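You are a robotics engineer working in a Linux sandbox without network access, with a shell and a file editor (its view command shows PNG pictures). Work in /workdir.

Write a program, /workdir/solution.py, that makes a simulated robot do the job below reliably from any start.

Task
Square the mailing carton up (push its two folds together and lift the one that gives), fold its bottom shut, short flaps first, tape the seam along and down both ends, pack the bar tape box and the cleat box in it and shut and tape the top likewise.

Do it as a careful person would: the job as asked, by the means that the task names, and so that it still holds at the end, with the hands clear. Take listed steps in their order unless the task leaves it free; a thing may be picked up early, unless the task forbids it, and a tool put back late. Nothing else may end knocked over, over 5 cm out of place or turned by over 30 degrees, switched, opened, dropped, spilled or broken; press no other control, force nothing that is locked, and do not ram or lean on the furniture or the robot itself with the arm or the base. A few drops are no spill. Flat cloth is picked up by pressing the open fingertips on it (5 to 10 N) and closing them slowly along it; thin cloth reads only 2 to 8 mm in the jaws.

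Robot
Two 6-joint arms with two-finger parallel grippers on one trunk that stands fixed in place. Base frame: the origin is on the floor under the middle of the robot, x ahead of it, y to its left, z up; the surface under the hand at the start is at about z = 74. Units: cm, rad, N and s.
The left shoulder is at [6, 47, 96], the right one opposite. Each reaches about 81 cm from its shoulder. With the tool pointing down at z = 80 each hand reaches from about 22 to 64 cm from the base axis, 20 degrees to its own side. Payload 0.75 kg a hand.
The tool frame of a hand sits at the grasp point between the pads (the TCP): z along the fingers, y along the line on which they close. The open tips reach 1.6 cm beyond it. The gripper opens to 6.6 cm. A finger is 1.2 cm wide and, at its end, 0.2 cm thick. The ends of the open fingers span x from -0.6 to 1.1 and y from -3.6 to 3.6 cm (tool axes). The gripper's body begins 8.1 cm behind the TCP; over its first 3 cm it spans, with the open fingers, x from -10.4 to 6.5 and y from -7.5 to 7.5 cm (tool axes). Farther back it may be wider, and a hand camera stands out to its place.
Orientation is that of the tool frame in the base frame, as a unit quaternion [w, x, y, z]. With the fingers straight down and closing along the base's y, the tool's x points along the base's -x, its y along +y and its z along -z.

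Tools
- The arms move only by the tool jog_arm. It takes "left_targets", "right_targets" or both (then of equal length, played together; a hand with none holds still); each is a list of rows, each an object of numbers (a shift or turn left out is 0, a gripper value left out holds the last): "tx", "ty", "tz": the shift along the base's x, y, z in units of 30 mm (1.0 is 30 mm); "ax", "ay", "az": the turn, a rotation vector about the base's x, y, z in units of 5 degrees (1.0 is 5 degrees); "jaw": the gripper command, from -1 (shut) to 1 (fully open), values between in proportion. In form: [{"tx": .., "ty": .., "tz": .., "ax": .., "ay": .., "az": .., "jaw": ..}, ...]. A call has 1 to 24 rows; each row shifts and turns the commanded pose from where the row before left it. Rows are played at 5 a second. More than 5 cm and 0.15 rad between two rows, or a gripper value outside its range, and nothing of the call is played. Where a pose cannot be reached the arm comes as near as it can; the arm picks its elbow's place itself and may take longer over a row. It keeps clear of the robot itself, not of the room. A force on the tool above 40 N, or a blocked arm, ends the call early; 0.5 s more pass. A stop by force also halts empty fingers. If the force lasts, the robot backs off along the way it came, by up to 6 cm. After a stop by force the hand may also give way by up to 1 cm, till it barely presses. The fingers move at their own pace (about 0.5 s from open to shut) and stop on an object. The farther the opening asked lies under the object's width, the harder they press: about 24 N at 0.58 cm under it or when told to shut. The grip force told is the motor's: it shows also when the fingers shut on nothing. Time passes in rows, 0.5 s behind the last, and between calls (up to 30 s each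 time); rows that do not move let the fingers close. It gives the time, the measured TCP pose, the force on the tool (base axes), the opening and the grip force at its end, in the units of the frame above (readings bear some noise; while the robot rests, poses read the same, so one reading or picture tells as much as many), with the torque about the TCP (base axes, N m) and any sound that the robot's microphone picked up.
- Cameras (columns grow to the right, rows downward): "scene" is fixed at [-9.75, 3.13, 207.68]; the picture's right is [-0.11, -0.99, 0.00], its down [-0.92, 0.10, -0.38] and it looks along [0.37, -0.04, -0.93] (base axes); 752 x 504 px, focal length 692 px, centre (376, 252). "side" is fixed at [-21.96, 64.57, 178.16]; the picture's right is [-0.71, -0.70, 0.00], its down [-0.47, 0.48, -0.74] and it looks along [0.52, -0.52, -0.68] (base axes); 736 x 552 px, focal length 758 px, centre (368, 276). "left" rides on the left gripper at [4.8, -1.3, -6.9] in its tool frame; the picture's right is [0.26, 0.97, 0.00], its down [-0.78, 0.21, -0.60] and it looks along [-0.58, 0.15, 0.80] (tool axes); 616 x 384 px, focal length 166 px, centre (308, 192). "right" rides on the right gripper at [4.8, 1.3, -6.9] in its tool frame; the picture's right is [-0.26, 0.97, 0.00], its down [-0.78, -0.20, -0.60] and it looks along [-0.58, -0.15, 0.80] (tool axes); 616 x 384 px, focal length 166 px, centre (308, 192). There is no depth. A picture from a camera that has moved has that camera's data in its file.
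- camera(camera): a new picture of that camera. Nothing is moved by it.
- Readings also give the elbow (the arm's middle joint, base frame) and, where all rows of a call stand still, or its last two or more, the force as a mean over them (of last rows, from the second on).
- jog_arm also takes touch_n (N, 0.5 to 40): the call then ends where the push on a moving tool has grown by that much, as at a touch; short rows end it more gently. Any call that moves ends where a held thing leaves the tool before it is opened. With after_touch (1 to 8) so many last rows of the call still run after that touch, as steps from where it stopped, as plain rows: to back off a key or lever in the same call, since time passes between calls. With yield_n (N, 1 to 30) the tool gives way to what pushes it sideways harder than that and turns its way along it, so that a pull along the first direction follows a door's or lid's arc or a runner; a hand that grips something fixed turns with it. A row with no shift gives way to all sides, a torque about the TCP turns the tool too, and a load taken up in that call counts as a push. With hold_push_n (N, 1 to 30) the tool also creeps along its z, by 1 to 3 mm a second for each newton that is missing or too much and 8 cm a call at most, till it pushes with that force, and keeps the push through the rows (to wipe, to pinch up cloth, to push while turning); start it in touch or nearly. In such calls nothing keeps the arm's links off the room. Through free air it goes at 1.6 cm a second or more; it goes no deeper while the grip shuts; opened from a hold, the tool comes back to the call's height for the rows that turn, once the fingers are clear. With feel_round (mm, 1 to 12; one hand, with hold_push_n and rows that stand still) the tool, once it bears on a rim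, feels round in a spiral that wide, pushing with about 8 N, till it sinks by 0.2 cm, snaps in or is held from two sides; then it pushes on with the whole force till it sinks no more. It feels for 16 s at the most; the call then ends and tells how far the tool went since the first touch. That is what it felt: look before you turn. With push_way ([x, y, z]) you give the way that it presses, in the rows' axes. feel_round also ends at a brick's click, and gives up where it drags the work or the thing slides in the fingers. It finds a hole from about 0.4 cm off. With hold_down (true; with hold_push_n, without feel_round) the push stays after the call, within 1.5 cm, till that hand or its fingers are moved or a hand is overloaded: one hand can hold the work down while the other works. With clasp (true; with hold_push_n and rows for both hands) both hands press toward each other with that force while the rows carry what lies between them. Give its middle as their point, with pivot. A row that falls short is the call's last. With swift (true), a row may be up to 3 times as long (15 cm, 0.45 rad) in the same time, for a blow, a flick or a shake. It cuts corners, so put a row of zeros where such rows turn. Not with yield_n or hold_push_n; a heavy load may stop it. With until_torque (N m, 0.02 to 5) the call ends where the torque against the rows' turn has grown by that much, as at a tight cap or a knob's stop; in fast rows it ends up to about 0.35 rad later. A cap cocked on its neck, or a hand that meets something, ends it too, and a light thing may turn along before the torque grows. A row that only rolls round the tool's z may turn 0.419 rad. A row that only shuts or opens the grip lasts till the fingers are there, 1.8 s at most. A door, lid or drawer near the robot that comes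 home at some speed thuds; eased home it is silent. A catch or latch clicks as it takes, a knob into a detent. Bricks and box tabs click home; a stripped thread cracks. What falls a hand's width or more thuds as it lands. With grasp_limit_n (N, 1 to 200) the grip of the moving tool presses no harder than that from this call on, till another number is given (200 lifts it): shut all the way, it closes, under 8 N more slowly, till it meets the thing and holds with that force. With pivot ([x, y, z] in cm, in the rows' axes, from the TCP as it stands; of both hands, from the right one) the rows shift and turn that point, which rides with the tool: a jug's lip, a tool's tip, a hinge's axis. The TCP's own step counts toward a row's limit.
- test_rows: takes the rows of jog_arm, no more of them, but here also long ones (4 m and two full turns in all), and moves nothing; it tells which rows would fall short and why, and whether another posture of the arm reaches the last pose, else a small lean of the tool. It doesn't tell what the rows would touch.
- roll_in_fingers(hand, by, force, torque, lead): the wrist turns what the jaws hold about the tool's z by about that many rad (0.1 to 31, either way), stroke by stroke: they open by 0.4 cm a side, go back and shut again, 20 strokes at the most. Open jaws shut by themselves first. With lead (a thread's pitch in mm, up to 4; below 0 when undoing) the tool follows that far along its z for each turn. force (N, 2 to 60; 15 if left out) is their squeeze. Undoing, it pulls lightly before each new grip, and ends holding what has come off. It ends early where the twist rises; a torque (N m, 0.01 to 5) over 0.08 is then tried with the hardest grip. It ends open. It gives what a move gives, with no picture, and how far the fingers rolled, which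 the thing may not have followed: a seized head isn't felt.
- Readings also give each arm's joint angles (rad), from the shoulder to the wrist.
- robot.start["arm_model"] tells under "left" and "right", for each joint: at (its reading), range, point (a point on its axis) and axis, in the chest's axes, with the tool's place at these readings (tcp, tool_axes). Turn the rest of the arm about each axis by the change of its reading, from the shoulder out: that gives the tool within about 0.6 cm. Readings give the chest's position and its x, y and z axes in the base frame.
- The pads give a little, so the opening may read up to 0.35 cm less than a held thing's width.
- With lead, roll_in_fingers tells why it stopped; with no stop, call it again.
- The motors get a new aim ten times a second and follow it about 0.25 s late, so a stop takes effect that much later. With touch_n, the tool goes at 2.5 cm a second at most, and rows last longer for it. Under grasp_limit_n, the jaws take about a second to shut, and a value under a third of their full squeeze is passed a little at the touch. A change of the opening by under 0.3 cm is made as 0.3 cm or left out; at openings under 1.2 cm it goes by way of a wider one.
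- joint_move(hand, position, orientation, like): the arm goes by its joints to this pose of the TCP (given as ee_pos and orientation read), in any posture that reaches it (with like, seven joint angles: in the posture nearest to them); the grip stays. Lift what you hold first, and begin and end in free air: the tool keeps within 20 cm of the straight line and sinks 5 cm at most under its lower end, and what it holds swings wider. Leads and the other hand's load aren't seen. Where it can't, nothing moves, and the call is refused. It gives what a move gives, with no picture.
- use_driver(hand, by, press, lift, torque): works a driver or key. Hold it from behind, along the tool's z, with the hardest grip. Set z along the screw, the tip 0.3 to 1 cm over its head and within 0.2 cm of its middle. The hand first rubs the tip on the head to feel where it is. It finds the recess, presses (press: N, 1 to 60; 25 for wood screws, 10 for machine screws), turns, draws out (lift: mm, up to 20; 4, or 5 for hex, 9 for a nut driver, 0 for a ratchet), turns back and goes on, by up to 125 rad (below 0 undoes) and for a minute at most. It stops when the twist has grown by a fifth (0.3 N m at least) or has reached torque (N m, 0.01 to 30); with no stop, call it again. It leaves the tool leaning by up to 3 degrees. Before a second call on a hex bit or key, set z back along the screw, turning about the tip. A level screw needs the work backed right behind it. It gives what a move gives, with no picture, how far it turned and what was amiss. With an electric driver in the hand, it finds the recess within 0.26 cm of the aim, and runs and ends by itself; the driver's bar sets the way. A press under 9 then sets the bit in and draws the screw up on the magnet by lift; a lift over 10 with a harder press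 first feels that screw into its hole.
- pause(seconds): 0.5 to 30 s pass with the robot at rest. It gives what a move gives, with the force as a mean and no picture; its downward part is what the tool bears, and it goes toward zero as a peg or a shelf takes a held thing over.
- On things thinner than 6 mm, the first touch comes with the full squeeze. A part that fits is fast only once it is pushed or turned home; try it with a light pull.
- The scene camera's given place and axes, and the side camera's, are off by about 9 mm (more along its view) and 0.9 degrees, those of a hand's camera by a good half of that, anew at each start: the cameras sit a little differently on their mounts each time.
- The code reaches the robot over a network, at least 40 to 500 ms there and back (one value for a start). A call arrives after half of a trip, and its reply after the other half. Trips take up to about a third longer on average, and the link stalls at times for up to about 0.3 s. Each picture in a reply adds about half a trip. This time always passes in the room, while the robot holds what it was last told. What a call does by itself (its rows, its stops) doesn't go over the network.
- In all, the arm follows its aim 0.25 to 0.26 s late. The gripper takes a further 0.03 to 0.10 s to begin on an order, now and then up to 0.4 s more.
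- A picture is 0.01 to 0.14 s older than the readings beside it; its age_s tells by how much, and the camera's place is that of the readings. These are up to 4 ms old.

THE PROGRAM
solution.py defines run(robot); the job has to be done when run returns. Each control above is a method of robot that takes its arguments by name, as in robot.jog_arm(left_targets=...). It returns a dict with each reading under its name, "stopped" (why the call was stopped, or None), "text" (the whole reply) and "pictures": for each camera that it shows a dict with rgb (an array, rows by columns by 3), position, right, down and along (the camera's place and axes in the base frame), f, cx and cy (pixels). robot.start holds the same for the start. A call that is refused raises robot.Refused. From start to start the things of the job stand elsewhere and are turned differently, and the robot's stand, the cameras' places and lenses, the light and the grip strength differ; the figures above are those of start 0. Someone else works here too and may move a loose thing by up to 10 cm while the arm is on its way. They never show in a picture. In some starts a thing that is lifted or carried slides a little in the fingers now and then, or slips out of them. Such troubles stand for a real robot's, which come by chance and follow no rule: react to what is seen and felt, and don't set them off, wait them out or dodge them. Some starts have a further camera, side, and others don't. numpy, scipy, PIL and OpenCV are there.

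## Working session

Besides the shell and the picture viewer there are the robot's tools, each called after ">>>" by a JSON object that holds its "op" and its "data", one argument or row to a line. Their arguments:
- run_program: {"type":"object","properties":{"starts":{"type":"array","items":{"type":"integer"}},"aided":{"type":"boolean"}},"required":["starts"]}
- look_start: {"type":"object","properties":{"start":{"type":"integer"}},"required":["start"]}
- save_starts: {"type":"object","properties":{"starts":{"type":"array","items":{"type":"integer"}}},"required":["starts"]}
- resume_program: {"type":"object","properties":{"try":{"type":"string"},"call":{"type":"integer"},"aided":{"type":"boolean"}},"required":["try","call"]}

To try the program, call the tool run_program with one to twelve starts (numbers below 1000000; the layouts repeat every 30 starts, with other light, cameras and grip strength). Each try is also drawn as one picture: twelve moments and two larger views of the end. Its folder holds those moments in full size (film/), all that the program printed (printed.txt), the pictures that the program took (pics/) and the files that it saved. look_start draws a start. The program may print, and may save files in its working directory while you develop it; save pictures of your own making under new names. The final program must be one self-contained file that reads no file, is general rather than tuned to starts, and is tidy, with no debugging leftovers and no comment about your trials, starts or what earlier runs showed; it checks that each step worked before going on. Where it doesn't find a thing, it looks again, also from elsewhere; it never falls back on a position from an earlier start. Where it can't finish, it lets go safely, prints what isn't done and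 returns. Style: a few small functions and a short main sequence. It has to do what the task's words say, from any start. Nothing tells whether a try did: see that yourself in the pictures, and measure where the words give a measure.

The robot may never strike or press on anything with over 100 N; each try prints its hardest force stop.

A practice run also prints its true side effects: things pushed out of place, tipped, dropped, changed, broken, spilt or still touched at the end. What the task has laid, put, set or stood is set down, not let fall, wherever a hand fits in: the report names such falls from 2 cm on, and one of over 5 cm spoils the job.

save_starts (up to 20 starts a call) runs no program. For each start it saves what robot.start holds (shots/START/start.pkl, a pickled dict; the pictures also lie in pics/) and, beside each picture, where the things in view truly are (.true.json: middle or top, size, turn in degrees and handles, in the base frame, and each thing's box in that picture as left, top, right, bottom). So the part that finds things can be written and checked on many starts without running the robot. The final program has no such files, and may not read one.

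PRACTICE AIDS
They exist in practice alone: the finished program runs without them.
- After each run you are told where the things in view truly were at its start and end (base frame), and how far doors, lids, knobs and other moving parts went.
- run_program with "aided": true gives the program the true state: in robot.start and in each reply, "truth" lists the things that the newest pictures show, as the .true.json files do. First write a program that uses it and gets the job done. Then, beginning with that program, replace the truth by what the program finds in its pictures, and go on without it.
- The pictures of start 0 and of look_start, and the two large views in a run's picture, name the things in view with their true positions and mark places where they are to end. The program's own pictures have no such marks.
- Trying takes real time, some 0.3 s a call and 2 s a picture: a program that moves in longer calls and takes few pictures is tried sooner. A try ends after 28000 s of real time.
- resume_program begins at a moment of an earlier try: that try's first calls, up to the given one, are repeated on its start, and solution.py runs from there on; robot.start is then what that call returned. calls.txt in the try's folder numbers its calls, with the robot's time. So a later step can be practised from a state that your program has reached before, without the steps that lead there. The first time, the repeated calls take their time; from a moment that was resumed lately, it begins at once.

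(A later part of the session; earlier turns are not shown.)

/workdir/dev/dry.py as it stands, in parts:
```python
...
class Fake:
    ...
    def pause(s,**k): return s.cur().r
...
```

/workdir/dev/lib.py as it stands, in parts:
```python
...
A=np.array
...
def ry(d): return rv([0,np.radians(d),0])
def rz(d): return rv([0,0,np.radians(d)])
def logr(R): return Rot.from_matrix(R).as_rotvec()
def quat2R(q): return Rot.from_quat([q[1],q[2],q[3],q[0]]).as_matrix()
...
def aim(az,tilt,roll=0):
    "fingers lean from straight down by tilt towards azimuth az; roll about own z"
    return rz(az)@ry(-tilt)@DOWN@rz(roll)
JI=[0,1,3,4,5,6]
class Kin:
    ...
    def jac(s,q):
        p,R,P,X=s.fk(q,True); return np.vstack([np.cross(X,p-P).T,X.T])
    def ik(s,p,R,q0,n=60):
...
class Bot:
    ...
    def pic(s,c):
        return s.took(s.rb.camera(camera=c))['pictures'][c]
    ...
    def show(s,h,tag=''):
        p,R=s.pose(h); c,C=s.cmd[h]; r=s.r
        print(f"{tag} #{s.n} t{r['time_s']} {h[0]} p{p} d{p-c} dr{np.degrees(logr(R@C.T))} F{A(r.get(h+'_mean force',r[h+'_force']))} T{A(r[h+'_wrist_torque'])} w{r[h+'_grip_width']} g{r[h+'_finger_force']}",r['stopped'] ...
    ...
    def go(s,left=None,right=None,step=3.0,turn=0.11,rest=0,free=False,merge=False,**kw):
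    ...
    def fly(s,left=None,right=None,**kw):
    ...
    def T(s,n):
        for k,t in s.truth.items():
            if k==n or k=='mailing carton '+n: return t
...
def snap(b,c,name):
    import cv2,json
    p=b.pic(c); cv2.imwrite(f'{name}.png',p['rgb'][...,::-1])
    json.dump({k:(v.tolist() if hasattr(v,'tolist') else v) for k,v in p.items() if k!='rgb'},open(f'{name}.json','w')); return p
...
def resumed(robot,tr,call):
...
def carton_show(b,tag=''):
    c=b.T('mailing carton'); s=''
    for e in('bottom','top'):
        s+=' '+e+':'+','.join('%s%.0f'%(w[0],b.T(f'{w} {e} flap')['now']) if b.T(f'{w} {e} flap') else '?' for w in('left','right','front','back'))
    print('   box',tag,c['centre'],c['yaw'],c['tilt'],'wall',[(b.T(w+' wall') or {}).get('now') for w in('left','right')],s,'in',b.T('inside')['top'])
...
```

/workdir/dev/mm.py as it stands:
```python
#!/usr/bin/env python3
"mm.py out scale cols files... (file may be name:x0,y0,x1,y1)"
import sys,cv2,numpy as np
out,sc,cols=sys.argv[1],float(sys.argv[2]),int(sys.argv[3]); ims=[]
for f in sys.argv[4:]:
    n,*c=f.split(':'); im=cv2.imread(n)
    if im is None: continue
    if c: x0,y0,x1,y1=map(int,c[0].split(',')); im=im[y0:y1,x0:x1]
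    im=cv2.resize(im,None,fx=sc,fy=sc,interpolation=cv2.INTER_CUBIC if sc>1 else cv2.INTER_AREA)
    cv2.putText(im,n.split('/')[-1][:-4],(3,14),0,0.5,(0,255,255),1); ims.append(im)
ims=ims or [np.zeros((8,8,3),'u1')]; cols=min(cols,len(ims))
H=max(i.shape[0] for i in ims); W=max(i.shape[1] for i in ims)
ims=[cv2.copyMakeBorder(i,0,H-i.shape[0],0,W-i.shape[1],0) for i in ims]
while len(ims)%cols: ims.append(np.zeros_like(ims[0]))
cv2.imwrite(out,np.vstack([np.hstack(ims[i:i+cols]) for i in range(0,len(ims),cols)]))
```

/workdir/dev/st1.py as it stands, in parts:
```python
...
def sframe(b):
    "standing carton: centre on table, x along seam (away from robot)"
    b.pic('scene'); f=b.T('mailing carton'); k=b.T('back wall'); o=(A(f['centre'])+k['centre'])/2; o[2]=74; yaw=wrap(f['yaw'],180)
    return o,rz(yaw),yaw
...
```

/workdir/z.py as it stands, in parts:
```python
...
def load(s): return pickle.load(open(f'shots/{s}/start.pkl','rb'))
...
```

View /workdir/m.png

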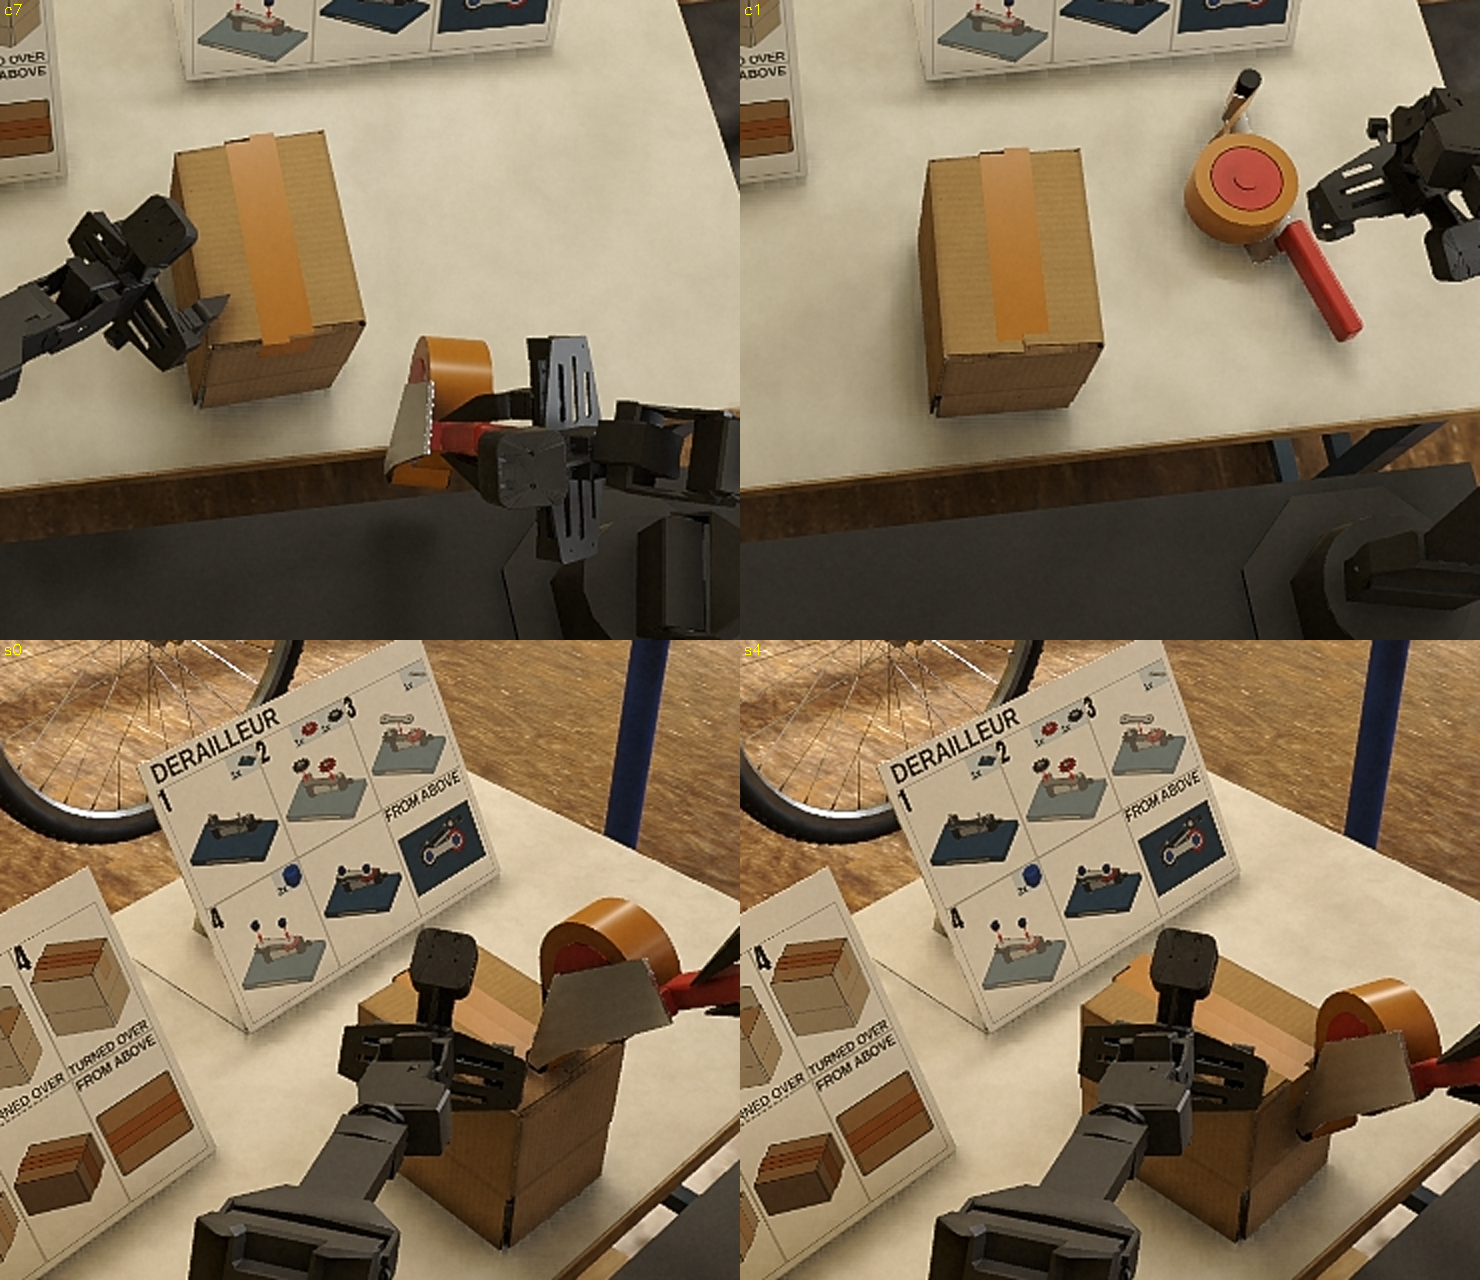

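```bash
cd /workdir; cat > /tmp/to.py <<'E'
import sys; sys.path.insert(0,'/workdir/dev')
from lib import *
print(KIN['left'].rng)
def pose(c,s,phi,t=25):
    # s=+1 left hand (points -y); phi: turn about base y, 0 = mount up
    R=ry(phi)@aim(-90*s,90-t*np.cos(np.radians(phi)))
    return c+[0,s*7,0]-R[:,2]*1.6,R
for c in (A([40,-20,85.]),A([42,-12,85.])):
  for h,s in(('left',1),('right',-1)):
    print(h,c)
    for d in(1,-1):
        q=A([0,0.3,1.2,0,1.2,0]); q=KIN[h].best(*pose(c,s,0),q); L=[]
        if q is None: print('none'); continue
        for phi in range(0,181,5):
            q,e=KIN[h].ik(*pose(c+[0,0,7*np.sin(np.radians(phi))],s,phi*d),q)
            if phi%45==0: print('  ',phi*d,q,'%.1f'%e)
E
python3 /tmp/to.py
```

```text
[[-3.05  3.05]
 [-1.82  1.22]
 [ 0.03  3.11]
 [-3.05  3.05]
 [-1.83  2.2 ]
 [-3.05  3.05]]
left [ 40. -20.  85.]
   0 [ 0.87  0.91  1.22  1.58  0.62 -1.92] 0.0
   45 [ 0.8   0.98  1.04  1.62  0.96 -1.17] 0.0
   90 [ 0.85  0.9   1.31  2.16  0.93 -0.84] 0.0
   135 [ 0.93  0.79  1.44  2.33  0.58 -0.18] 0.0
   180 [0.87 0.91 1.22 1.58 0.62 1.22] 0.0
   0 [ 0.87  0.91  1.22  1.58  0.62 -1.92] 0.0
   -45 [ 0.93  0.79  1.44  2.33  0.58 -3.05] 5.3
   -90 [ 0.85  0.9   1.3   2.16  0.92 -3.05] 18.5
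   -135 [ 0.8   0.98  1.04  1.61  0.96 -3.05] 24.9
   -180 [ 0.87  0.91  1.21  1.55  0.61 -3.05] 39.7
right [ 40. -20.  85.]
   0 [ 0.01  0.47  2.14  1.35  1.19 -2.57] 0.0
   45 [-0.01  0.54  1.95  1.25  1.54 -1.71] 0.0
   90 [-0.05  0.54  2.14  1.53  1.59 -1.1 ] 0.0
   135 [-0.02  0.38  2.32  1.66  1.29 -0.36] 0.0
   180 [0.01 0.47 2.14 1.35 1.19 0.57] 0.0
   0 [ 0.01  0.47  2.14  1.35  1.19 -2.57] 0.0
   -45 [-0.02  0.38  2.32  1.66  1.29 -3.05] 8.9
   -90 [-0.05  0.53  2.13  1.53  1.59 -3.05] 23.7
   -135 [-0.01  0.54  1.95  1.25  1.53 -3.05] 35.9
   -180 [ 0.01  0.46  2.15  1.36  1.18 -3.05] 53.1
left [ 42. -12.  85.]
   0 [ 0.73  0.78  1.48  1.66  0.74 -2.13] 0.0
   45 [ 0.66  0.85  1.31  1.63  1.09 -1.32] 0.0
   90 [ 0.7   0.79  1.55  2.1   1.09 -0.9 ] 0.0
   135 [ 0.79  0.67  1.69  2.27  0.75 -0.22] 0.0
   180 [0.73 0.78 1.48 1.66 0.74 1.01] 0.0
   0 [ 0.73  0.78  1.48  1.66  0.74 -2.13] 0.0
   -45 [ 0.79  0.67  1.69  2.26  0.74 -3.05] 6.1
   -90 [ 0.7   0.79  1.54  2.1   1.08 -3.05] 19.7
   -135 [ 0.66  0.85  1.31  1.62  1.09 -3.05] 28.0
   -180 [ 0.74  0.78  1.48  1.65  0.73 -3.05] 44.0
right [ 42. -12.  85.]
   0 [ 0.23  0.52  2.02  1.5   1.09 -2.48] 0.0
   45 [ 0.18  0.6   1.84  1.4   1.43 -1.62] 0.0
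   90 [ 0.18  0.58  2.03  1.72  1.48 -1.05] 0.0
   135 [ 0.23  0.43  2.21  1.87  1.17 -0.32] 0.0
   180 [0.23 0.53 2.02 1.5  1.09 0.66] 0.0
   0 [ 0.23  0.52  2.02  1.5   1.09 -2.48] 0.0
   -45 [ 0.23  0.42  2.21  1.87  1.16 -3.05] 8.1
   -90 [ 0.18  0.58  2.03  1.72  1.48 -3.05] 22.7
   -135 [ 0.18  0.6   1.83  1.4   1.43 -3.05] 34.1
   -180 [ 0.23  0.52  2.02  1.5   1.08 -3.05] 51.2
```

```bash
cd /workdir; cat > solution.py <<'E'
import sys; sys.path.insert(0,'/workdir/dev')
from st1 import *
@main
def run(robot,B):
    b=resumed(robot,'048',307); B.append(b)
    o,C,yaw=sframe(b); print(o,yaw)
    def P(c,yaw,phi,gap):
        w={}
        for h,s in(('left',1),('right',-1)):
            R=rz(yaw)@ry(phi)@aim(-90*s,90-25*np.cos(np.radians(phi)))
            w[h]=(c+rz(yaw)@[0,s*(7+gap),0]-R[:,2]*1.6,R,1)
        return w
    def J(*L): return {h:[w[h] for w in L] for h in KIN}
    c=o+[0,0,11]
    b.fly(**J(P(c+[0,0,14],yaw,180,10),P(c+[0,0,1],yaw,180,4))); b.show('left'); b.show('right')
    b.go(**P(c,yaw,180,0.5),step=1.5); b.go(**P(c,yaw,180,-1.6),step=0.7,rest=2); b.show('left'); b.show('right'); snap(b,'side','s0'); carton_show(b)
    e=A([42,-12,74+6.4])
    path=[]
    for phi in range(180,-1,-15):
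        u=1-phi/180; p=c+(e-c)*u; p[2]=91.5 if phi>20 else 88
        path.append(P(p,yaw*(1-u),phi,-1.6))
    b.go(**J(*path[:7]),step=2); b.show('left'); b.show('right'); snap(b,'side','s1'); carton_show(b)
    b.go(**J(*path[7:]),step=2); snap(b,'side','s2'); carton_show(b)
    b.go(**P(e,0,0,-1.6),step=1,rest=2); b.show('left'); b.show('right'); snap(b,'side','s3'); carton_show(b)
    b.go(**P(e,0,0,3),step=1); b.go(**P(e+[0,0,20],0,0,10)); b.pic('scene'); carton_show(b); print('call',b.n)
E
python3 dev/dry.py 2>&1 | tail -5
```

```text
[ 40.3 -20.1  74. ] -4.0
call 318
dry done
```

>>> {"op": "resume_program", "data": {
  "try": "048_start0",
  "call": 307,
  "aided": true
}}

```text
start 0: the program ran to its end; ended at 665 s after 11 calls; force stops 1, the hardest at 43 N; side effects: mail carton front bottom is still touched; picture: runs/050_start0/film.png
truly, at the start (base frame, cm): mailing carton middle [41.3, -16.9, 74.2], turned -82.0 degrees; bar tape box middle [52.0, 17.0, 76.5], turned -90.0 degrees; mailing carton inside top [36.9, -17.6, 81.3], turned -82.0 degrees; cleat box middle [36.8, 11.1, 75.5], turned -38.0 degrees; mailing carton back wall middle [43.4, -30.7, 75.1], turned to 178.0 degrees (shut 90.0, open 0.0); mailing carton back top flap middle [52.0, -29.5, 75.1], turned to 0.0 degrees (shut 90.0, open 0.0); mailing carton back bottom flap middle [34.9, -32.0, 75.1], turned to 0.0 degrees (shut 90.0, open 0.0); red tape gun middle [47.2, -49.8, 76.9], turned 15.0 degrees; mailing carton front top flap middle [49.9, -15.6, 74.2], turned to 0.0 degrees (shut 90.0, open 0.0); mailing carton left wall middle [40.9, -13.9, 74.8], turned to 2.0 degrees (shut 90.0, open 0.0); mailing carton left top flap middle [49.1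, -12.7, 74.8], turned to 0.0 degrees (shut 90.0, open 0.0); mailing carton front bottom flap middle [32.8, -18.2, 74.2], turned to 0.0 degrees (shut 90.0, open 0.0); mailing carton left bottom flap middle [32.8, -15.1, 74.8], turned to 0.0 degrees (shut 90.0, open 0.0); derailleur leaflet middle [78.9, -38.0, 87.3], turned -90.0 degrees
truly, at the end (base frame, cm): mailing carton middle [48.2, -21.1, 86.1], turned 6.0 degrees; bar tape box middle [47.1, 36.2, 76.5], turned 1.0 degrees; mailing carton inside top [47.5, -13.9, 90.6], turned 6.0 degrees; cleat box middle [33.3, 36.2, 75.5], turned -1.0 degrees; mailing carton front bottom flap middle [47.8, -17.5, 91.2], turned to 90.3 degrees (shut 90.0, open 0.0); mailing carton back wall middle [46.1, -6.9, 86.1], turned to 87.5 degrees (shut 90.0, open 0.0); mailing carton left bottom flap middle [40.6, -14.5, 90.8], turned to 90.0 degrees (shut 90.0, open 0.0); mailing carton back bottom flap middle [46.5, -10.4, 91.2], turned to 90.3 degrees (shut 90.0, open 0.0); mailing carton back top flap middle [46.1, -6.9, 77.5], turned to 0.1 degrees (shut 90.0, open 0.0); mailing carton left wall middle [37.0, -15.0, 86.1], turned to 92.5 degrees (shut 90.0, open 0.0); mailing carton right bottom flap middle [53.8, -13.5, 90.8], turned to 90.0 degrees (shut 90.0, open 0.0); mailing carton left top flap middle [37.0, -15.0, 77.9], turned to 0.0 degrees (shut 90.0, open 0.0); mailing carton right wall middle [57.3, -12.9, 86.1], turned to 92.5 degrees (shut 90.0, open 0.0); red tape gun middle [47.6, -49.8, 76.9], turned 15.0 degrees; carton leaflet middle [68.0, 18.4, 87.3], turned -89.0 degrees; derailleur leaflet middle [78.9, -38.0, 87.3], turned -90.0 degrees
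truly, parts that move: mailing carton back wall turns from 90 (shut) to 0 (open) degrees: 178 at the start, 87.5 to 178 on the way, 87.5 at the end; mailing carton back top flap turns from 90 (shut) to 0 (open) degrees: 0 at the start, -2.5 to 2.3 on the way, 0.1 at the end; mailing carton back bottom flap turns from 90 (shut) to 0 (open) degrees: 0 at the start, 0 to 90.3 on the way, 90.3 at the end; mailing carton front top flap turns from 90 (shut) to 0 (open) degrees: 0 at the start, 0 to 0 on the way, 0 at the end; mailing carton left wall turns from 90 (shut) to 0 (open) degrees: 2 at the start, 2 to 92.5 on the way, 92.5 at the end; mailing carton left top flap turns from 90 (shut) to 0 (open) degrees: 0 at the start, 0 to 0 on the way, 0 at the end; mailing carton front bottom flap turns from 90 (shut) to 0 (open) degrees: 0 at the start, 0 to 90.3 on the way, 90.3 at the end; mailing carton left bottom flap turns from 90 (shut) to 0 (open) degrees: 0 at the start, 0 to 90.2 on the way, 90 at the end
```

```bash
cd /workdir; d=$(dev/last); cat $d/log.txt; python3 dev/mm.py m.png 1 2 $d/s0.png:150,100,650,450 $d/s1.png:150,100,650,450 $d/s2.png:150,100,650,450 $d/s3.png:150,100,650,450
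```

```text
[ 40.3 -20.1  74. ] -4.0
 #310 t648.2 l p[40.86 -7.31 86.18] d[0. 0. 0.] dr[0. 0. 0.] F[-5.7  6.7  3.8] T[ 0.04  0.08 -0.11] w6.61 g0.0  
 #310 t648.2 r p[ 39.19 -32.33  86.65] d[0. 0. 0.] dr[0. 0. 0.] F[ 1.5 -0.8  3.3] T[0.05 0.04 0.06] w6.61 g0.0  
 #312 t651.6 l p[ 43.65 -11.    84.24] d[ 2.87  2.27 -1.44] dr[ 1.75 -0.77  2.14] F[-9.1  23.43  2.57] T[-0.07 -0.01 -0.57] w6.61 g0.1  
 #312 t651.6 r p[ 40.87 -29.27  85.51] d[ 1.05 -2.34 -0.17] dr[-0.73 -0.59 -3.03] F[ -6.06 -15.54   3.89] T[0.16 0.04 0.63] w6.58 g0.1  
   box  [40.5, -27.2, 87.8] -4.0 97 wall [92.5, 92.5]  bottom:l90,r90,f90,b90 top:l0,r-0,f0,b0 in [41.0, -19.5, 91.4]
 #314 t657.5 l p[43.98 -7.58 91.03] d[ 2.59  1.47 -0.47] dr[-1.11  1.32  2.49] F[-8.7 18.7  5.3] T[0.46 0.16 0.15] w6.55 g0.0  
 #314 t657.5 r p[ 42.6  -25.48  91.4 ] d[ 1.69 -2.43 -0.1 ] dr[ 1.06  0.22 -5.7 ] F[ -5.9 -13.9   4.8] T[-0.49  0.17 -0.13] w6.55 g0.1  
   box  [44.1, -24.2, 86.2] 5.0 90 wall [92.5, 92.5]  bottom:l90,r90,f90,b90 top:l0,r-0,f0,b2 in [43.5, -17.0, 90.6]
   box  [48.2, -21.4, 86.1] 6.0 90 wall [92.5, 92.5]  bottom:l90,r90,f90,b90 top:l0,r-0,f0,b-2 in [47.5, -14.3, 90.6]
STOP stopped in row 3 (right hand): the force on the tool passed its limit at 43 N (the readings are from after the stop); the commanded pose is now the measured one
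STOPPED [ WARN:0@0.043] global loadsave.cpp:275 findDecoder imread_('/workdir/runs/050_start0/s3.png'): can't open/read file: check file path/integrity
```

View /workdir/m.png

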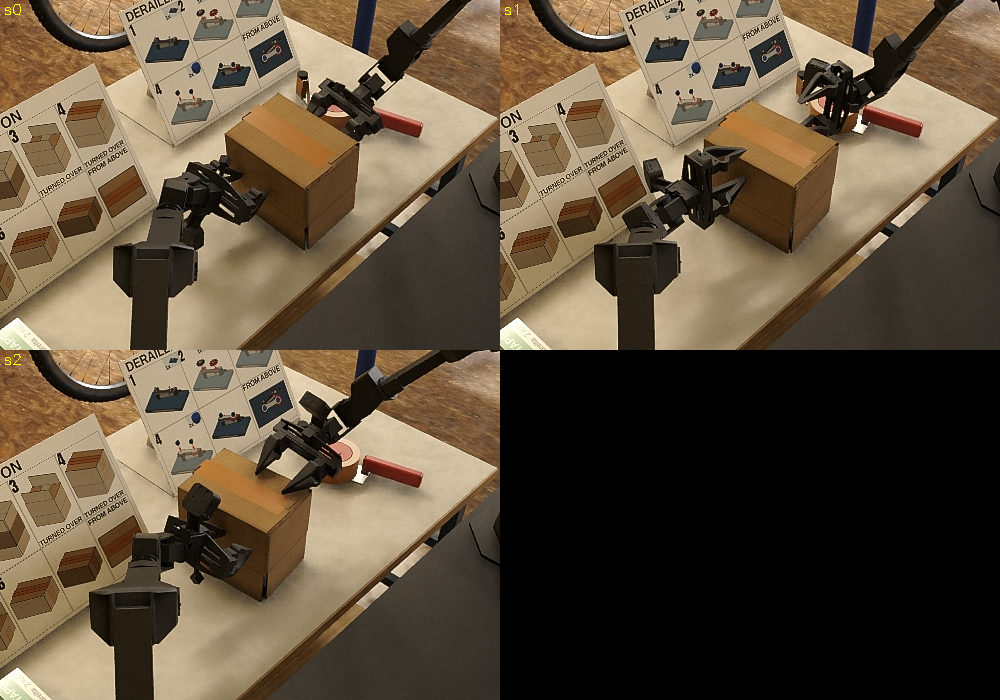

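```bash
cd /workdir; python3 - <<'E'
s=open('solution.py').read()
i=s.index("    b.go(**P(c,yaw,180,0.5)")
s=s[:i]+'''    def see(n): b.show('left'); b.show('right'); snap(b,'side','s%d'%n); carton_show(b)
    b.go(**P(c,yaw,180,1.5),step=1.5,rest=2); see(0)
    b.go(**P(c,yaw,180,-0.3),step=0.5,rest=2); see(1)
    b.go(**P(c+[0,0,2],yaw,180,-0.3),step=1,rest=2); see(2)
    b.go(**P(c+[0,0,6],yaw,180,-0.3),step=1,rest=2); see(3)
    b.go(**J(*[P(c+[0,0,6],yaw,p,-0.3) for p in(165,150)]),step=1,rest=2); see(4)
    b.go(**J(*[P(c+[0,0,6],yaw,p,-0.3) for p in(135,120)]),step=1,rest=2); see(5)
'''
open('solution.py','w').write(s)
E
```

```text
(no output)
```

>>> {"op": "resume_program", "data": {
  "try": "048_start0",
  "call": 307,
  "aided": true
}}

```text
start 0: the program ran to its end; ended at 665 s after 15 calls; force stops 0; side effects: mail carton is still touched; mail carton back is still touched; picture: runs/051_start0/film.png
truly, at the start (base frame, cm): mailing carton middle [41.3, -16.9, 74.2], turned -82.0 degrees; bar tape box middle [52.0, 17.0, 76.5], turned -90.0 degrees; mailing carton inside top [36.9, -17.6, 81.3], turned -82.0 degrees; cleat box middle [36.8, 11.1, 75.5], turned -38.0 degrees; mailing carton back wall middle [43.4, -30.7, 75.1], turned to 178.0 degrees (shut 90.0, open 0.0); mailing carton back top flap middle [52.0, -29.5, 75.1], turned to 0.0 degrees (shut 90.0, open 0.0); mailing carton back bottom flap middle [34.9, -32.0, 75.1], turned to 0.0 degrees (shut 90.0, open 0.0); red tape gun middle [47.2, -49.8, 76.9], turned 15.0 degrees; mailing carton front top flap middle [49.9, -15.6, 74.2], turned to 0.0 degrees (shut 90.0, open 0.0); mailing carton left wall middle [40.9, -13.9, 74.8], turned to 2.0 degrees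 (shut 90.0, open 0.0); mailing carton left top flap middle [49.1, -12.7, 74.8], turned to 0.0 degrees (shut 90.0, open 0.0); mailing carton front bottom flap middle [32.8, -18.2, 74.2], turned to 0.0 degrees (shut 90.0, open 0.0); mailing carton left bottom flap middle [32.8, -15.1, 74.8], turned to 0.0 degrees (shut 90.0, open 0.0); derailleur leaflet middle [78.9, -38.0, 87.3], turned -90.0 degrees
truly, at the end (base frame, cm): mailing carton middle [41.4, -27.8, 86.1], turned 0.0 degrees; bar tape box middle [47.1, 36.2, 76.5], turned 1.0 degrees; mailing carton inside top [41.4, -20.6, 90.6], turned 0.0 degrees; cleat box middle [33.3, 36.2, 75.5], turned -1.0 degrees; mailing carton back wall middle [40.8, -13.4, 86.1], turned to 87.5 degrees (shut 90.0, open 0.0); mailing carton back bottom flap middle [40.8, -17.0, 91.2], turned to 90.3 degrees (shut 90.0, open 0.0); mailing carton front bottom flap middle [41.4, -24.2, 91.2], turned to 90.3 degrees (shut 90.0, open 0.0); mailing carton right bottom flap middle [47.7, -20.8, 90.8], turned to 90.0 degrees (shut 90.0, open 0.0); mailing carton left bottom flap middle [34.5, -20.4, 90.8], turned to 90.0 degrees (shut 90.0, open 0.0); mailing carton back top flap middle [40.8, -13.5, 77.5], turned to 0.5 degrees (shut 90.0, open 0.0); mailing carton left wall middle [30.9, -20.6, 86.1], turned to 92.5 degrees (shut 90.0, open 0.0); mailing carton front top flap middle [41.4, -27.8, 77.5], turned to 0.6 degrees (shut 90.0, open 0.0); mailing carton left top flap middle [30.9, -20.6, 77.9], turned to 0.0 degrees (shut 90.0, open 0.0); red tape gun middle [47.6, -49.8, 76.9], turned 15.0 degrees; derailleur leaflet middle [78.9, -38.0, 87.3], turned -90.0 degrees; carton leaflet middle [68.0, 18.4, 87.3], turned -89.0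 degrees
truly, parts that move: mailing carton back wall turns from 90 (shut) to 0 (open) degrees: 178 at the start, 87.5 to 178 on the way, 87.5 at the end; mailing carton back top flap turns from 90 (shut) to 0 (open) degrees: 0 at the start, 0 to 0.5 on the way, 0.5 at the end; mailing carton back bottom flap turns from 90 (shut) to 0 (open) degrees: 0 at the start, 0 to 90.3 on the way, 90.3 at the end; mailing carton front top flap turns from 90 (shut) to 0 (open) degrees: 0 at the start, 0 to 0.6 on the way, 0.6 at the end; mailing carton left wall turns from 90 (shut) to 0 (open) degrees: 2 at the start, 2 to 92.5 on the way, 92.5 at the end; mailing carton left top flap turns from 90 (shut) to 0 (open) degrees: 0 at the start, 0 to 0 on the way, 0 at the end; mailing carton front bottom flap turns from 90 (shut) to 0 (open) degrees: 0 at the start, 0 to 90.3 on the way, 90.3 at the end; mailing carton left bottom flap turns from 90 (shut) to 0 (open) degrees: 0 at the start, 0 to 90.1 on the way, 90 at the end
```

```bash
cd /workdir; d=$(dev/last); cat $d/log.txt; python3 dev/mm.py m.png 1.4 3 $(for i in 0 1 2 3 4 5; do echo $d/s$i.png:260,150,560,400; done)
```

```text
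[ 40.3 -20.1  74. ] -4.0
 #310 t648.5 l p[40.86 -7.35 86.18] d[0. 0. 0.] dr[0. 0. 0.] F[-5.7  6.8  3.9] T[ 0.04  0.08 -0.11] w6.61 g0.0  
 #310 t648.5 r p[ 39.18 -32.38  86.57] d[0. 0. 0.] dr[0. 0. 0.] F[ 1.5 -0.9  3.2] T[0.05 0.04 0.06] w6.61 g0.0  
 #311 t650.2 l p[ 41.01 -10.23  85.52] d[ 0.02 -0.06 -0.16] dr[ 0.01 -0.48  0.08] F[-7.15  7.99  2.89] T[ 0.09 -0.15  0.09] w6.61 g0.2  
 #311 t650.2 r p[ 39.55 -30.08  85.73] d[-0.06 -0.05  0.05] dr[-0.32 -0.04 -0.45] F[ 1.29 -0.89  3.29] T[0.09 0.1  0.12] w6.61 g0.0  
   box  [40.1, -27.3, 86.1] -4.0 90 wall [92.5, 92.5]  bottom:l90,r90,f90,b90 top:l0,r-0,f0,b0 in [40.6, -20.2, 90.6]
 #313 t652.9 l p[ 42.19 -11.    84.96] d[ 1.32  0.97 -0.72] dr[ 0.59 -0.48  1.02] F[-7.84 16.2   3.11] T[-0.11  0.03 -0.27] w6.61 g0.0  
 #313 t652.9 r p[ 40.27 -29.36  85.6 ] d[ 0.54 -1.13 -0.08] dr[-0.57 -0.21 -1.82] F[-5.76 -8.35  3.14] T[ 0.09 -0.05  0.4 ] w6.58 g0.1  
   box  [40.3, -27.5, 86.6] -5.0 92 wall [92.5, 92.5]  bottom:l90,r90,f90,b90 top:l0,r-0,f0,b0 in [40.9, -20.3, 90.8]
 #315 t655.1 l p[ 42.15 -10.88  85.83] d[ 1.28  1.09 -1.85] dr[1.31 0.2  1.06] F[ 6.94 -0.57 -6.87] T[ 0.01 -0.07 -0.02] w6.61 g0.2  
 #315 t655.1 r p[ 40.08 -29.02  87.59] d[ 0.35 -0.79 -0.09] dr[-0.52 -0.53 -0.87] F[ 4.59 -5.59 -4.56] T[-0.07 -0.07  0.1 ] w6.58 g0.0  
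   box  [40.3, -27.3, 87.9] -4.0 97 wall [92.5, 92.5]  bottom:l90,r90,f90,b90 top:l0,r-0,f0,b0 in [40.9, -19.6, 91.4]
 #317 t657.7 l p[ 42.38 -11.01  89.71] d[ 1.51  0.96 -1.97] dr[ 1.78 -0.02  0.9 ] F[ 0.7   6.87 -6.35] T[-0.06 -0.09 -0.13] w6.61 g0.0  
 #317 t657.7 r p[ 40.17 -29.09  91.52] d[ 0.44 -0.86 -0.16] dr[-0.94 -0.28 -1.1 ] F[-1.09 -6.53 -4.03] T[ 0.   -0.09  0.07] w6.58 g0.1  
   box  [40.2, -27.9, 88.0] -5.0 98 wall [92.5, 92.5]  bottom:l90,r90,f90,b90 top:l0,r-0,f0,b0 in [40.9, -20.2, 91.4]
 #319 t660.8 l p[ 42.42 -10.81  90.05] d[ 1.84  1.1  -1.46] dr[0.59 0.43 1.99] F[ 8.52 -2.13 -5.74] T[ 0.09 -0.01 -0.22] w6.61 g0.1  
 #319 t660.8 r p[ 39.95 -29.08  91.38] d[ 0.52 -0.83 -0.13] dr[-0.25 -0.11 -2.26] F[ 1.3  -4.37  3.77] T[-0.24  0.1   0.11] w6.58 g0.2  
   box  [40.3, -27.7, 87.1] -4.0 94 wall [92.5, 92.5]  bottom:l90,r90,f90,b90 top:l0,r-0,f0,b0 in [40.8, -20.2, 91.1]
 #321 t663.9 l p[ 42.1  -11.11  91.27] d[1.52 0.73 0.1 ] dr[-1.64  0.74  1.46] F[-6.86 15.02  6.92] T[ 0.3   0.19 -0.2 ] w6.55 g0.1  
 #321 t663.9 r p[ 40.01 -29.32  91.42] d[ 0.59 -1.    0.25] dr[ 0.94 -0.28 -3.3 ] F[-6.03 -6.53  7.27] T[-0.17  0.26  0.1 ] w6.53 g0.1  
   box  [41.4, -27.8, 86.1] 0.0 90 wall [92.5, 92.5]  bottom:l90,r90,f90,b90 top:l0,r-0,f0,b0 in [41.4, -20.6, 90.6]
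```

View /workdir/m.png

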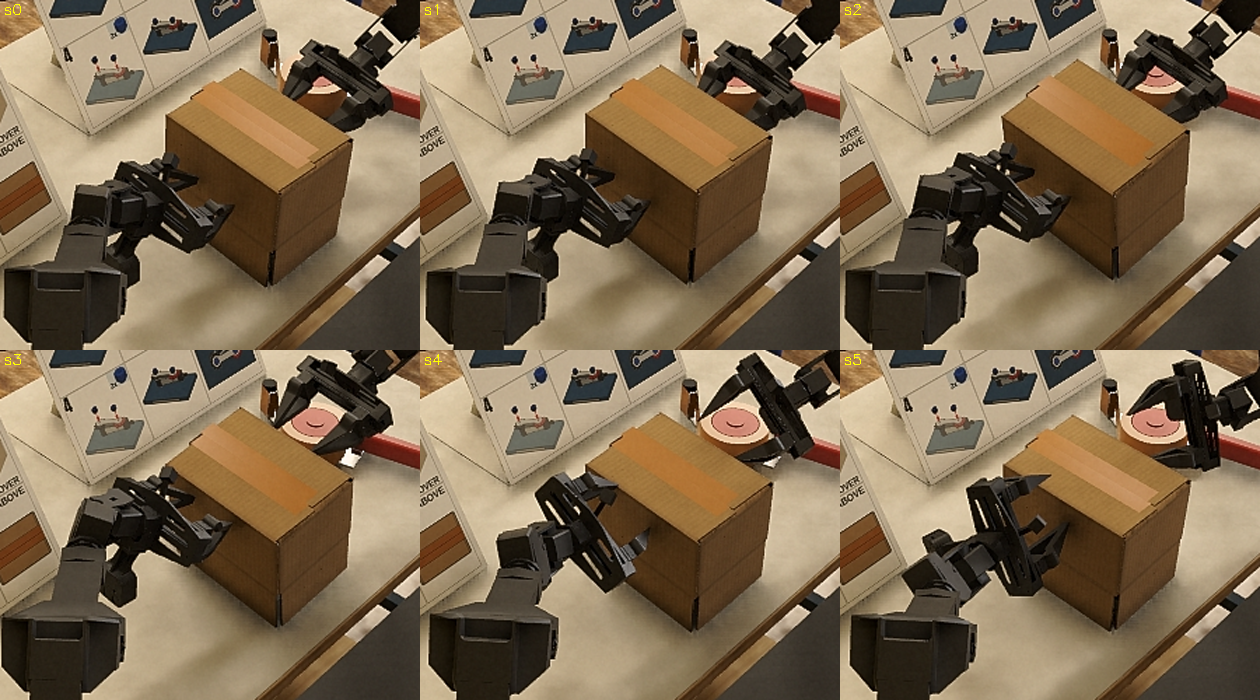

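```bash
cd /workdir; cat > solution.py <<'E'
import sys; sys.path.insert(0,'/workdir/dev')
from st1 import *
@main
def run(robot,B):
    b=resumed(robot,'048',307); B.append(b)
    def P(c,yaw,phi,gap,t):
        w={}
        for h,s in(('left',1),('right',-1)):
            R=rz(yaw)@ry(phi)@aim(-90*s,90-t)
            w[h]=(c+rz(yaw)@[0,s*(7.2+gap),0]-R[:,2]*1.6,R,1)
        return w
    def J(*L): return {h:[w[h] for w in L] for h in KIN}
    def see(n): b.pic('scene'); print(n,'L',b.pose('left')[0],b.pose('left')[0]-b.cmd['left'][0],'R',b.pose('right')[0],b.pose('right')[0]-b.cmd['right'][0],b.T('mailing carton')['centre'],b.T('mailing carton')['tilt'])
    o,C,yaw=sframe(b); c=o+[0,0,12]
    b.fly(**P(c+[0,0,14],yaw,0,10,25))
    for phi,t in((0,25),(0,8),(0,0),(90,0)):
        print('phi',phi,'t',t)
        b.fly(**P(c+[0,0,1],yaw,phi,4,t)); o,C,yaw=sframe(b); c=o+[0,0,12]
        b.go(**P(c,yaw,phi,1,t),step=1.5); b.go(**P(c,yaw,phi,-0.9,t),step=0.7,rest=2); see('sq')
        b.go(**P(c+[0,0,3],yaw,phi,-0.9,t),step=1.5,rest=1); see('up'); b.pause(2); see('2s')
        b.go(**P(c,yaw,phi,-0.9,t),step=1.5); b.go(**P(c,yaw,phi,3,t),step=1.5)
E
python3 dev/dry.py 2>&1 | tail -1
```

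```text
dry done
```

>>> {"op": "resume_program", "data": {
  "try": "048_start0",
  "call": 307,
  "aided": true
}}

```text
start 0: the program ran to its end; ended at 694 s after 38 calls; force stops 0; side effects: none; picture: runs/052_start0/film.png
truly, at the start (base frame, cm): mailing carton middle [41.3, -16.9, 74.2], turned -82.0 degrees; bar tape box middle [52.0, 17.0, 76.5], turned -90.0 degrees; mailing carton inside top [36.9, -17.6, 81.3], turned -82.0 degrees; cleat box middle [36.8, 11.1, 75.5], turned -38.0 degrees; mailing carton back wall middle [43.4, -30.7, 75.1], turned to 178.0 degrees (shut 90.0, open 0.0); mailing carton back top flap middle [52.0, -29.5, 75.1], turned to 0.0 degrees (shut 90.0, open 0.0); mailing carton back bottom flap middle [34.9, -32.0, 75.1], turned to 0.0 degrees (shut 90.0, open 0.0); red tape gun middle [47.2, -49.8, 76.9], turned 15.0 degrees; mailing carton front top flap middle [49.9, -15.6, 74.2], turned to 0.0 degrees (shut 90.0, open 0.0); mailing carton left wall middle [40.9, -13.9, 74.8], turned to 2.0 degrees (shut 90.0, open 0.0); mailing carton left top flap middle [49.1, -12.7, 74.8], turned to 0.0 degrees (shut 90.0, open 0.0); mailing carton front bottom flap middle [32.8, -18.2, 74.2], turned to 0.0 degrees (shut 90.0, open 0.0); mailing carton left bottom flap middle [32.8, -15.1, 74.8], turned to 0.0 degrees (shut 90.0, open 0.0); derailleur leaflet middle [78.9, -38.0, 87.3], turned -90.0 degrees
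truly, at the end (base frame, cm): mailing carton middle [41.2, -28.0, 86.1], turned -8.0 degrees; bar tape box middle [47.1, 36.2, 76.5], turned 1.0 degrees; mailing carton inside top [42.2, -20.9, 90.6], turned -8.0 degrees; cleat box middle [33.3, 36.2, 75.5], turned -1.0 degrees; mailing carton back wall middle [42.7, -13.7, 86.1], turned to 87.6 degrees (shut 90.0, open 0.0); mailing carton back bottom flap middle [42.1, -17.2, 91.2], turned to 90.3 degrees (shut 90.0, open 0.0); mailing carton front bottom flap middle [41.7, -24.5, 91.2], turned to 90.2 degrees (shut 90.0, open 0.0); mailing carton back top flap middle [42.6, -13.8, 77.5], turned to 1.6 degrees (shut 90.0, open 0.0); mailing carton front top flap middle [41.2, -28.0, 77.5], turned to 0.4 degrees (shut 90.0, open 0.0); mailing carton left bottom flap middle [35.4, -19.7, 90.8], turned to 90.0 degrees (shut 90.0, open 0.0); mailing carton right bottom flap middle [48.4, -22.0, 90.8], turned to 90.0 degrees (shut 90.0, open 0.0); mailing carton left wall middle [31.8, -19.4, 86.1], turned to 92.4 degrees (shut 90.0, open 0.0); mailing carton left top flap middle [31.8, -19.4, 77.9], turned to 0.0 degrees (shut 90.0, open 0.0); red tape gun middle [47.6, -49.8, 76.9], turned 15.0 degrees; derailleur leaflet middle [78.9, -38.0, 87.3], turned -90.0 degrees; carton leaflet middle [68.0, 18.4, 87.3], turned -89.0 degrees
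truly, parts that move: mailing carton back wall turns from 90 (shut) to 0 (open) degrees: 178 at the start, 87.5 to 178 on the way, 87.6 at the end; mailing carton back top flap turns from 90 (shut) to 0 (open) degrees: 0 at the start, -0.8 to 3.3 on the way, 1.6 at the end; mailing carton back bottom flap turns from 90 (shut) to 0 (open) degrees: 0 at the start, 0 to 90.3 on the way, 90.3 at the end; mailing carton front top flap turns from 90 (shut) to 0 (open) degrees: 0 at the start, 0 to 0.4 on the way, 0.4 at the end; mailing carton left wall turns from 90 (shut) to 0 (open) degrees: 2 at the start, 2 to 92.5 on the way, 92.4 at the end; mailing carton left top flap turns from 90 (shut) to 0 (open) degrees: 0 at the start, 0 to 0 on the way, 0 at the end; mailing carton front bottom flap turns from 90 (shut) to 0 (open) degrees: 0 at the start, 0 to 90.3 on the way, 90.2 at the end; mailing carton left bottom flap turns from 90 (shut) to 0 (open) degrees: 0 at the start, 0 to 90.1 on the way, 90 at the end
```

```bash
cd /workdir; d=$(dev/last); cat $d/log.txt
```

```text
phi 0 t 25
sq L [ 42.18 -11.18  86.07] [ 1.34  1.19 -0.61] R [ 40.11 -29.02  86.51] [ 0.35 -1.19 -0.17] [40.3, -27.5, 86.3] 91
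up L [ 42.23 -11.15  87.85] [ 1.39  1.22 -1.83] R [ 40.07 -28.73  89.57] [ 0.31 -0.9  -0.11] [40.3, -27.4, 87.9] 97
2s L [ 42.28 -11.16  88.02] [ 1.44  1.21 -1.66] R [ 40.1  -28.73  89.62] [ 0.34 -0.9  -0.06] [40.3, -27.5, 87.9] 97
phi 0 t 8
sq L [ 42.1  -11.09  85.97] [ 1.    1.09 -0.25] R [ 40.63 -29.02  86.11] [ 0.63 -1.1  -0.11] [41.0, -27.6, 86.1] 90
up L [ 42.2  -11.03  87.3 ] [ 1.1   1.15 -1.92] R [ 40.7  -28.82  88.96] [ 0.7  -0.9  -0.26] [41.0, -27.5, 89.0] 96
2s L [ 42.18 -11.01  87.33] [ 1.08  1.17 -1.89] R [ 40.66 -28.8   88.98] [ 0.66 -0.88 -0.24] [41.0, -27.5, 89.1] 96
phi 0 t 0
sq L [ 43.37 -11.53  85.86] [ 1.34  1.01 -0.14] R [ 40.87 -29.38  85.98] [ 0.5  -1.12 -0.02] [41.3, -28.1, 86.1] 90
up L [ 43.33 -11.47  87.49] [ 1.3   1.07 -1.51] R [ 41.08 -29.27  88.96] [ 0.71 -1.01 -0.04] [41.5, -27.9, 88.9] 97
2s L [ 43.29 -11.47  87.5 ] [ 1.26  1.07 -1.5 ] R [ 41.03 -29.26  88.98] [ 0.66 -1.   -0.02] [41.4, -27.9, 88.9] 97
phi 90 t 0
UNREACH left [ 43.05 -13.03  86.  ] [ 0.79  1.22  0.84  1.92  1.01 -0.6 ] 0.7683564050556674
STOPPED 
```

```bash
cd /workdir; cat > dev/stiff.py <<'E'
import sys,glob; sys.path.insert(0,'/workdir/dev')
from lib import *
seen=set(); D={'left':[],'right':[]}
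for f in sorted(glob.glob('/workdir/runs/0[3-5]*/log.pkl')):
    L=pickle.load(open(f,'rb'))
    for r in L:
        if 'time_s' not in r or 'sent' not in r: continue
        for h in D:
            if h+'_mean force' not in r: continue
            key=(h,r['time_s'],tuple(r[h+'_ee_pos']))
            if key in seen: continue
            seen.add(key); q=A(r[h+'_joint angles'])[JI]; J=KIN[h].jac(q)
            p,R=A(r[h+'_ee_pos']),quat2R(r[h+'_orientation']); P,Q=r['sent'][h]
            if np.linalg.cond(np.diag([1,1,1,20,20,20])@J)>40: continue
            dq=np.linalg.solve(J,np.r_[p-P,logr(R@Q.T)])
            tau=J.T@np.r_[A(r[h+'_mean force']),100*A(r[h+'_wrist_torque'])]/100
            D[h].append(np.r_[dq,tau,r['time_s']])
for h,d in D.items():
    d=A(d); print(h,len(d))
    for i in range(6):
        x,y=d[:,i],d[:,6+i]; ok=np.ones(len(x),bool)
        for _ in range(3):
            k,c=np.polyfit(y[ok],x[ok],1); e=x-k*y-c; ok=np.abs(e)<2*e[ok].std()
        print(i,'K %.1f Nm/rad  off %.1f mrad  res %.1f mrad  span %.0f mrad'%(1/k,c*1e3,e[ok].std()*1e3,x.std()*1e3))
E
python3 dev/stiff.py
```

```text
left 76
0 K 128.5 Nm/rad  off -3.1 mrad  res 10.8 mrad  span 15 mrad
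1 K 237.4 Nm/rad  off 2.9 mrad  res 3.0 mrad  span 23 mrad
2 K 483.6 Nm/rad  off 2.3 mrad  res 6.3 mrad  span 16 mrad
3 K 52.2 Nm/rad  off 21.8 mrad  res 48.0 mrad  span 53 mrad
4 K 134.3 Nm/rad  off 5.1 mrad  res 9.1 mrad  span 21 mrad
5 K -3.8 Nm/rad  off -5.4 mrad  res 37.6 mrad  span 51 mrad
right 94
0 K 164.9 Nm/rad  off -2.7 mrad  res 14.7 mrad  span 18 mrad
1 K 162.7 Nm/rad  off 15.8 mrad  res 21.1 mrad  span 29 mrad
2 K 231.2 Nm/rad  off -27.3 mrad  res 16.4 mrad  span 24 mrad
3 K 51.4 Nm/rad  off 2.0 mrad  res 28.8 mrad  span 40 mrad
4 K -2037.0 Nm/rad  off 15.0 mrad  res 36.4 mrad  span 37 mrad
5 K -15.1 Nm/rad  off 7.4 mrad  res 31.1 mrad  span 48 mrad
```

```bash
cd /workdir; cat > dev/stiff.py <<'E'
import sys,glob; sys.path.insert(0,'/workdir/dev')
from lib import *
seen=set(); D={'left':[],'right':[]}
for f in sorted(glob.glob('/workdir/runs/0[2-5]*/log.pkl')):
    L=pickle.load(open(f,'rb')); last={}
    for r in L:
        if 'time_s' not in r or 'sent' not in r: continue
        for h in D:
            if r.get('stopped'): last.pop(h,None); continue
            q=A(r[h+'_joint angles'])[JI]; J=KIN[h].jac(q)
            p,R=A(r[h+'_ee_pos']),quat2R(r[h+'_orientation']); P,Q=r['sent'][h]
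            dq=np.linalg.solve(J,np.r_[p-P,logr(R@Q.T)])
            tau=J.T@np.r_[A(r.get(h+'_mean force',r[h+'_force'])),100*A(r[h+'_wrist_torque'])]/100
            v=np.r_[dq,tau]; key=(h,r['time_s'],tuple(r[h+'_ee_pos']))
            if h in last and key not in seen and 0.01<np.abs(q-last[h][1]).max()<0.3 and np.linalg.cond(np.diag([1,1,1,20,20,20])@J)<40: D[h].append(v-last[h][0])
            seen.add(key); last[h]=(v,q)
for h,d in D.items():
    d=A(d); print(h,len(d))
    for i in range(6):
        x,y=d[:,i],d[:,6+i]; ok=np.ones(len(x),bool)
        for _ in range(3):
            k,c=np.polyfit(y[ok],x[ok],1); e=x-k*y-c; ok=np.abs(e)<2.5*e[ok].std()
        print(i,'K %.1f Nm/rad  res %.1f mrad  span %.0f mrad'%(1/k,e[ok].std()*1e3,x.std()*1e3))
E
python3 dev/stiff.py
```

```text
left 90
0 K 186.8 Nm/rad  res 10.7 mrad  span 16 mrad
1 K 201.4 Nm/rad  res 7.7 mrad  span 31 mrad
2 K 307.4 Nm/rad  res 6.1 mrad  span 17 mrad
3 K 136.6 Nm/rad  res 9.8 mrad  span 15 mrad
4 K 604.3 Nm/rad  res 6.0 mrad  span 8 mrad
5 K 23.1 Nm/rad  res 8.7 mrad  span 15 mrad
right 169
0 K 98.7 Nm/rad  res 9.2 mrad  span 16 mrad
1 K 171.4 Nm/rad  res 9.7 mrad  span 21 mrad
2 K 291.5 Nm/rad  res 6.1 mrad  span 13 mrad
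3 K 967.5 Nm/rad  res 8.8 mrad  span 10 mrad
4 K 2075.2 Nm/rad  res 6.3 mrad  span 7 mrad
5 K 21.3 Nm/rad  res 9.1 mrad  span 16 mrad
```

```bash
cd /workdir; cat > /tmp/k.py <<'E'
import sys,glob; sys.path.insert(0,'/workdir/dev')
from lib import *
def get(tr,n): return pickle.load(open(glob.glob(f'/workdir/runs/{tr}*/log.pkl')[0],'rb'))[n-1]
def v(r,h):
    q=A(r[h+'_joint angles'])[JI]; J=KIN[h].jac(q)
    p,R=A(r[h+'_ee_pos']),quat2R(r[h+'_orientation']); P,Q=r['sent'][h]
    return np.linalg.solve(J,np.r_[p-P,logr(R@Q.T)]), J.T@np.r_[A(r.get(h+'_mean force',r[h+'_force'])),100*A(r[h+'_wrist_torque'])]/100
for a,b,hs in((('051',313),('050',312),('left','right')),(('051',311),('051',313),('left','right')),(('044',249),('046',250),('left',)),(('044',249),('046',251),('left',))):
  for h in hs:
    x,y=v(get(*a),h),v(get(*b),h); print(a,b,h,'dq',(y[0]-x[0])*1e3,'tau',y[1]-x[1],'K',(y[1]-x[1])/(y[0]-x[0]))
E
python3 /tmp/k.py
```

```text
('051', 313) ('050', 312) left dq [-29.95   6.56   1.01 -24.56   4.63   5.01] tau [-1.92  1.18  1.49 -0.65  0.38 -0.17] K [  64.11  179.43 1473.02   26.4    82.98  -34.42]
('051', 313) ('050', 312) right dq [-31.58  -2.72  -1.53 -10.62  -4.68  -1.24] tau [-2.27 -0.15  0.06 -0.27 -0.33 -0.01] K [ 71.72  56.29 -41.36  25.27  70.38   8.3 ]
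('051', 311) ('051', 313) left dq [-25.51   5.68   2.45 -12.24   7.92   1.  ] tau [-2.24  0.56  1.27 -0.33  0.49 -0.  ] K [ 87.93  98.16 515.99  27.32  61.57  -2.03]
('051', 311) ('051', 313) right dq [-31.12   5.08   5.96  -9.59  -2.24  -3.51] tau [-1.05  0.59  2.29 -1.56  0.14 -0.25] K [ 33.66 115.52 384.16 162.15 -60.89  72.18]Traceback (most recent call last):
  File "/tmp/k.py", line 10, in <module>
    x,y=v(get(*a),h),v(get(*b),h); print(a,b,h,'dq',(y[0]-x[0])*1e3,'tau',y[1]-x[1],'K',(y[1]-x[1])/(y[0]-x[0]))
        ~^^^^^^^^^^^
  File "/tmp/k.py", line 5, in v
    q=A(r[h+'_joint angles'])[JI]; J=KIN[h].jac(q)
        ~^^^^^^^^^^^^^^^^^^^
KeyError: 'left_joint angles'
```

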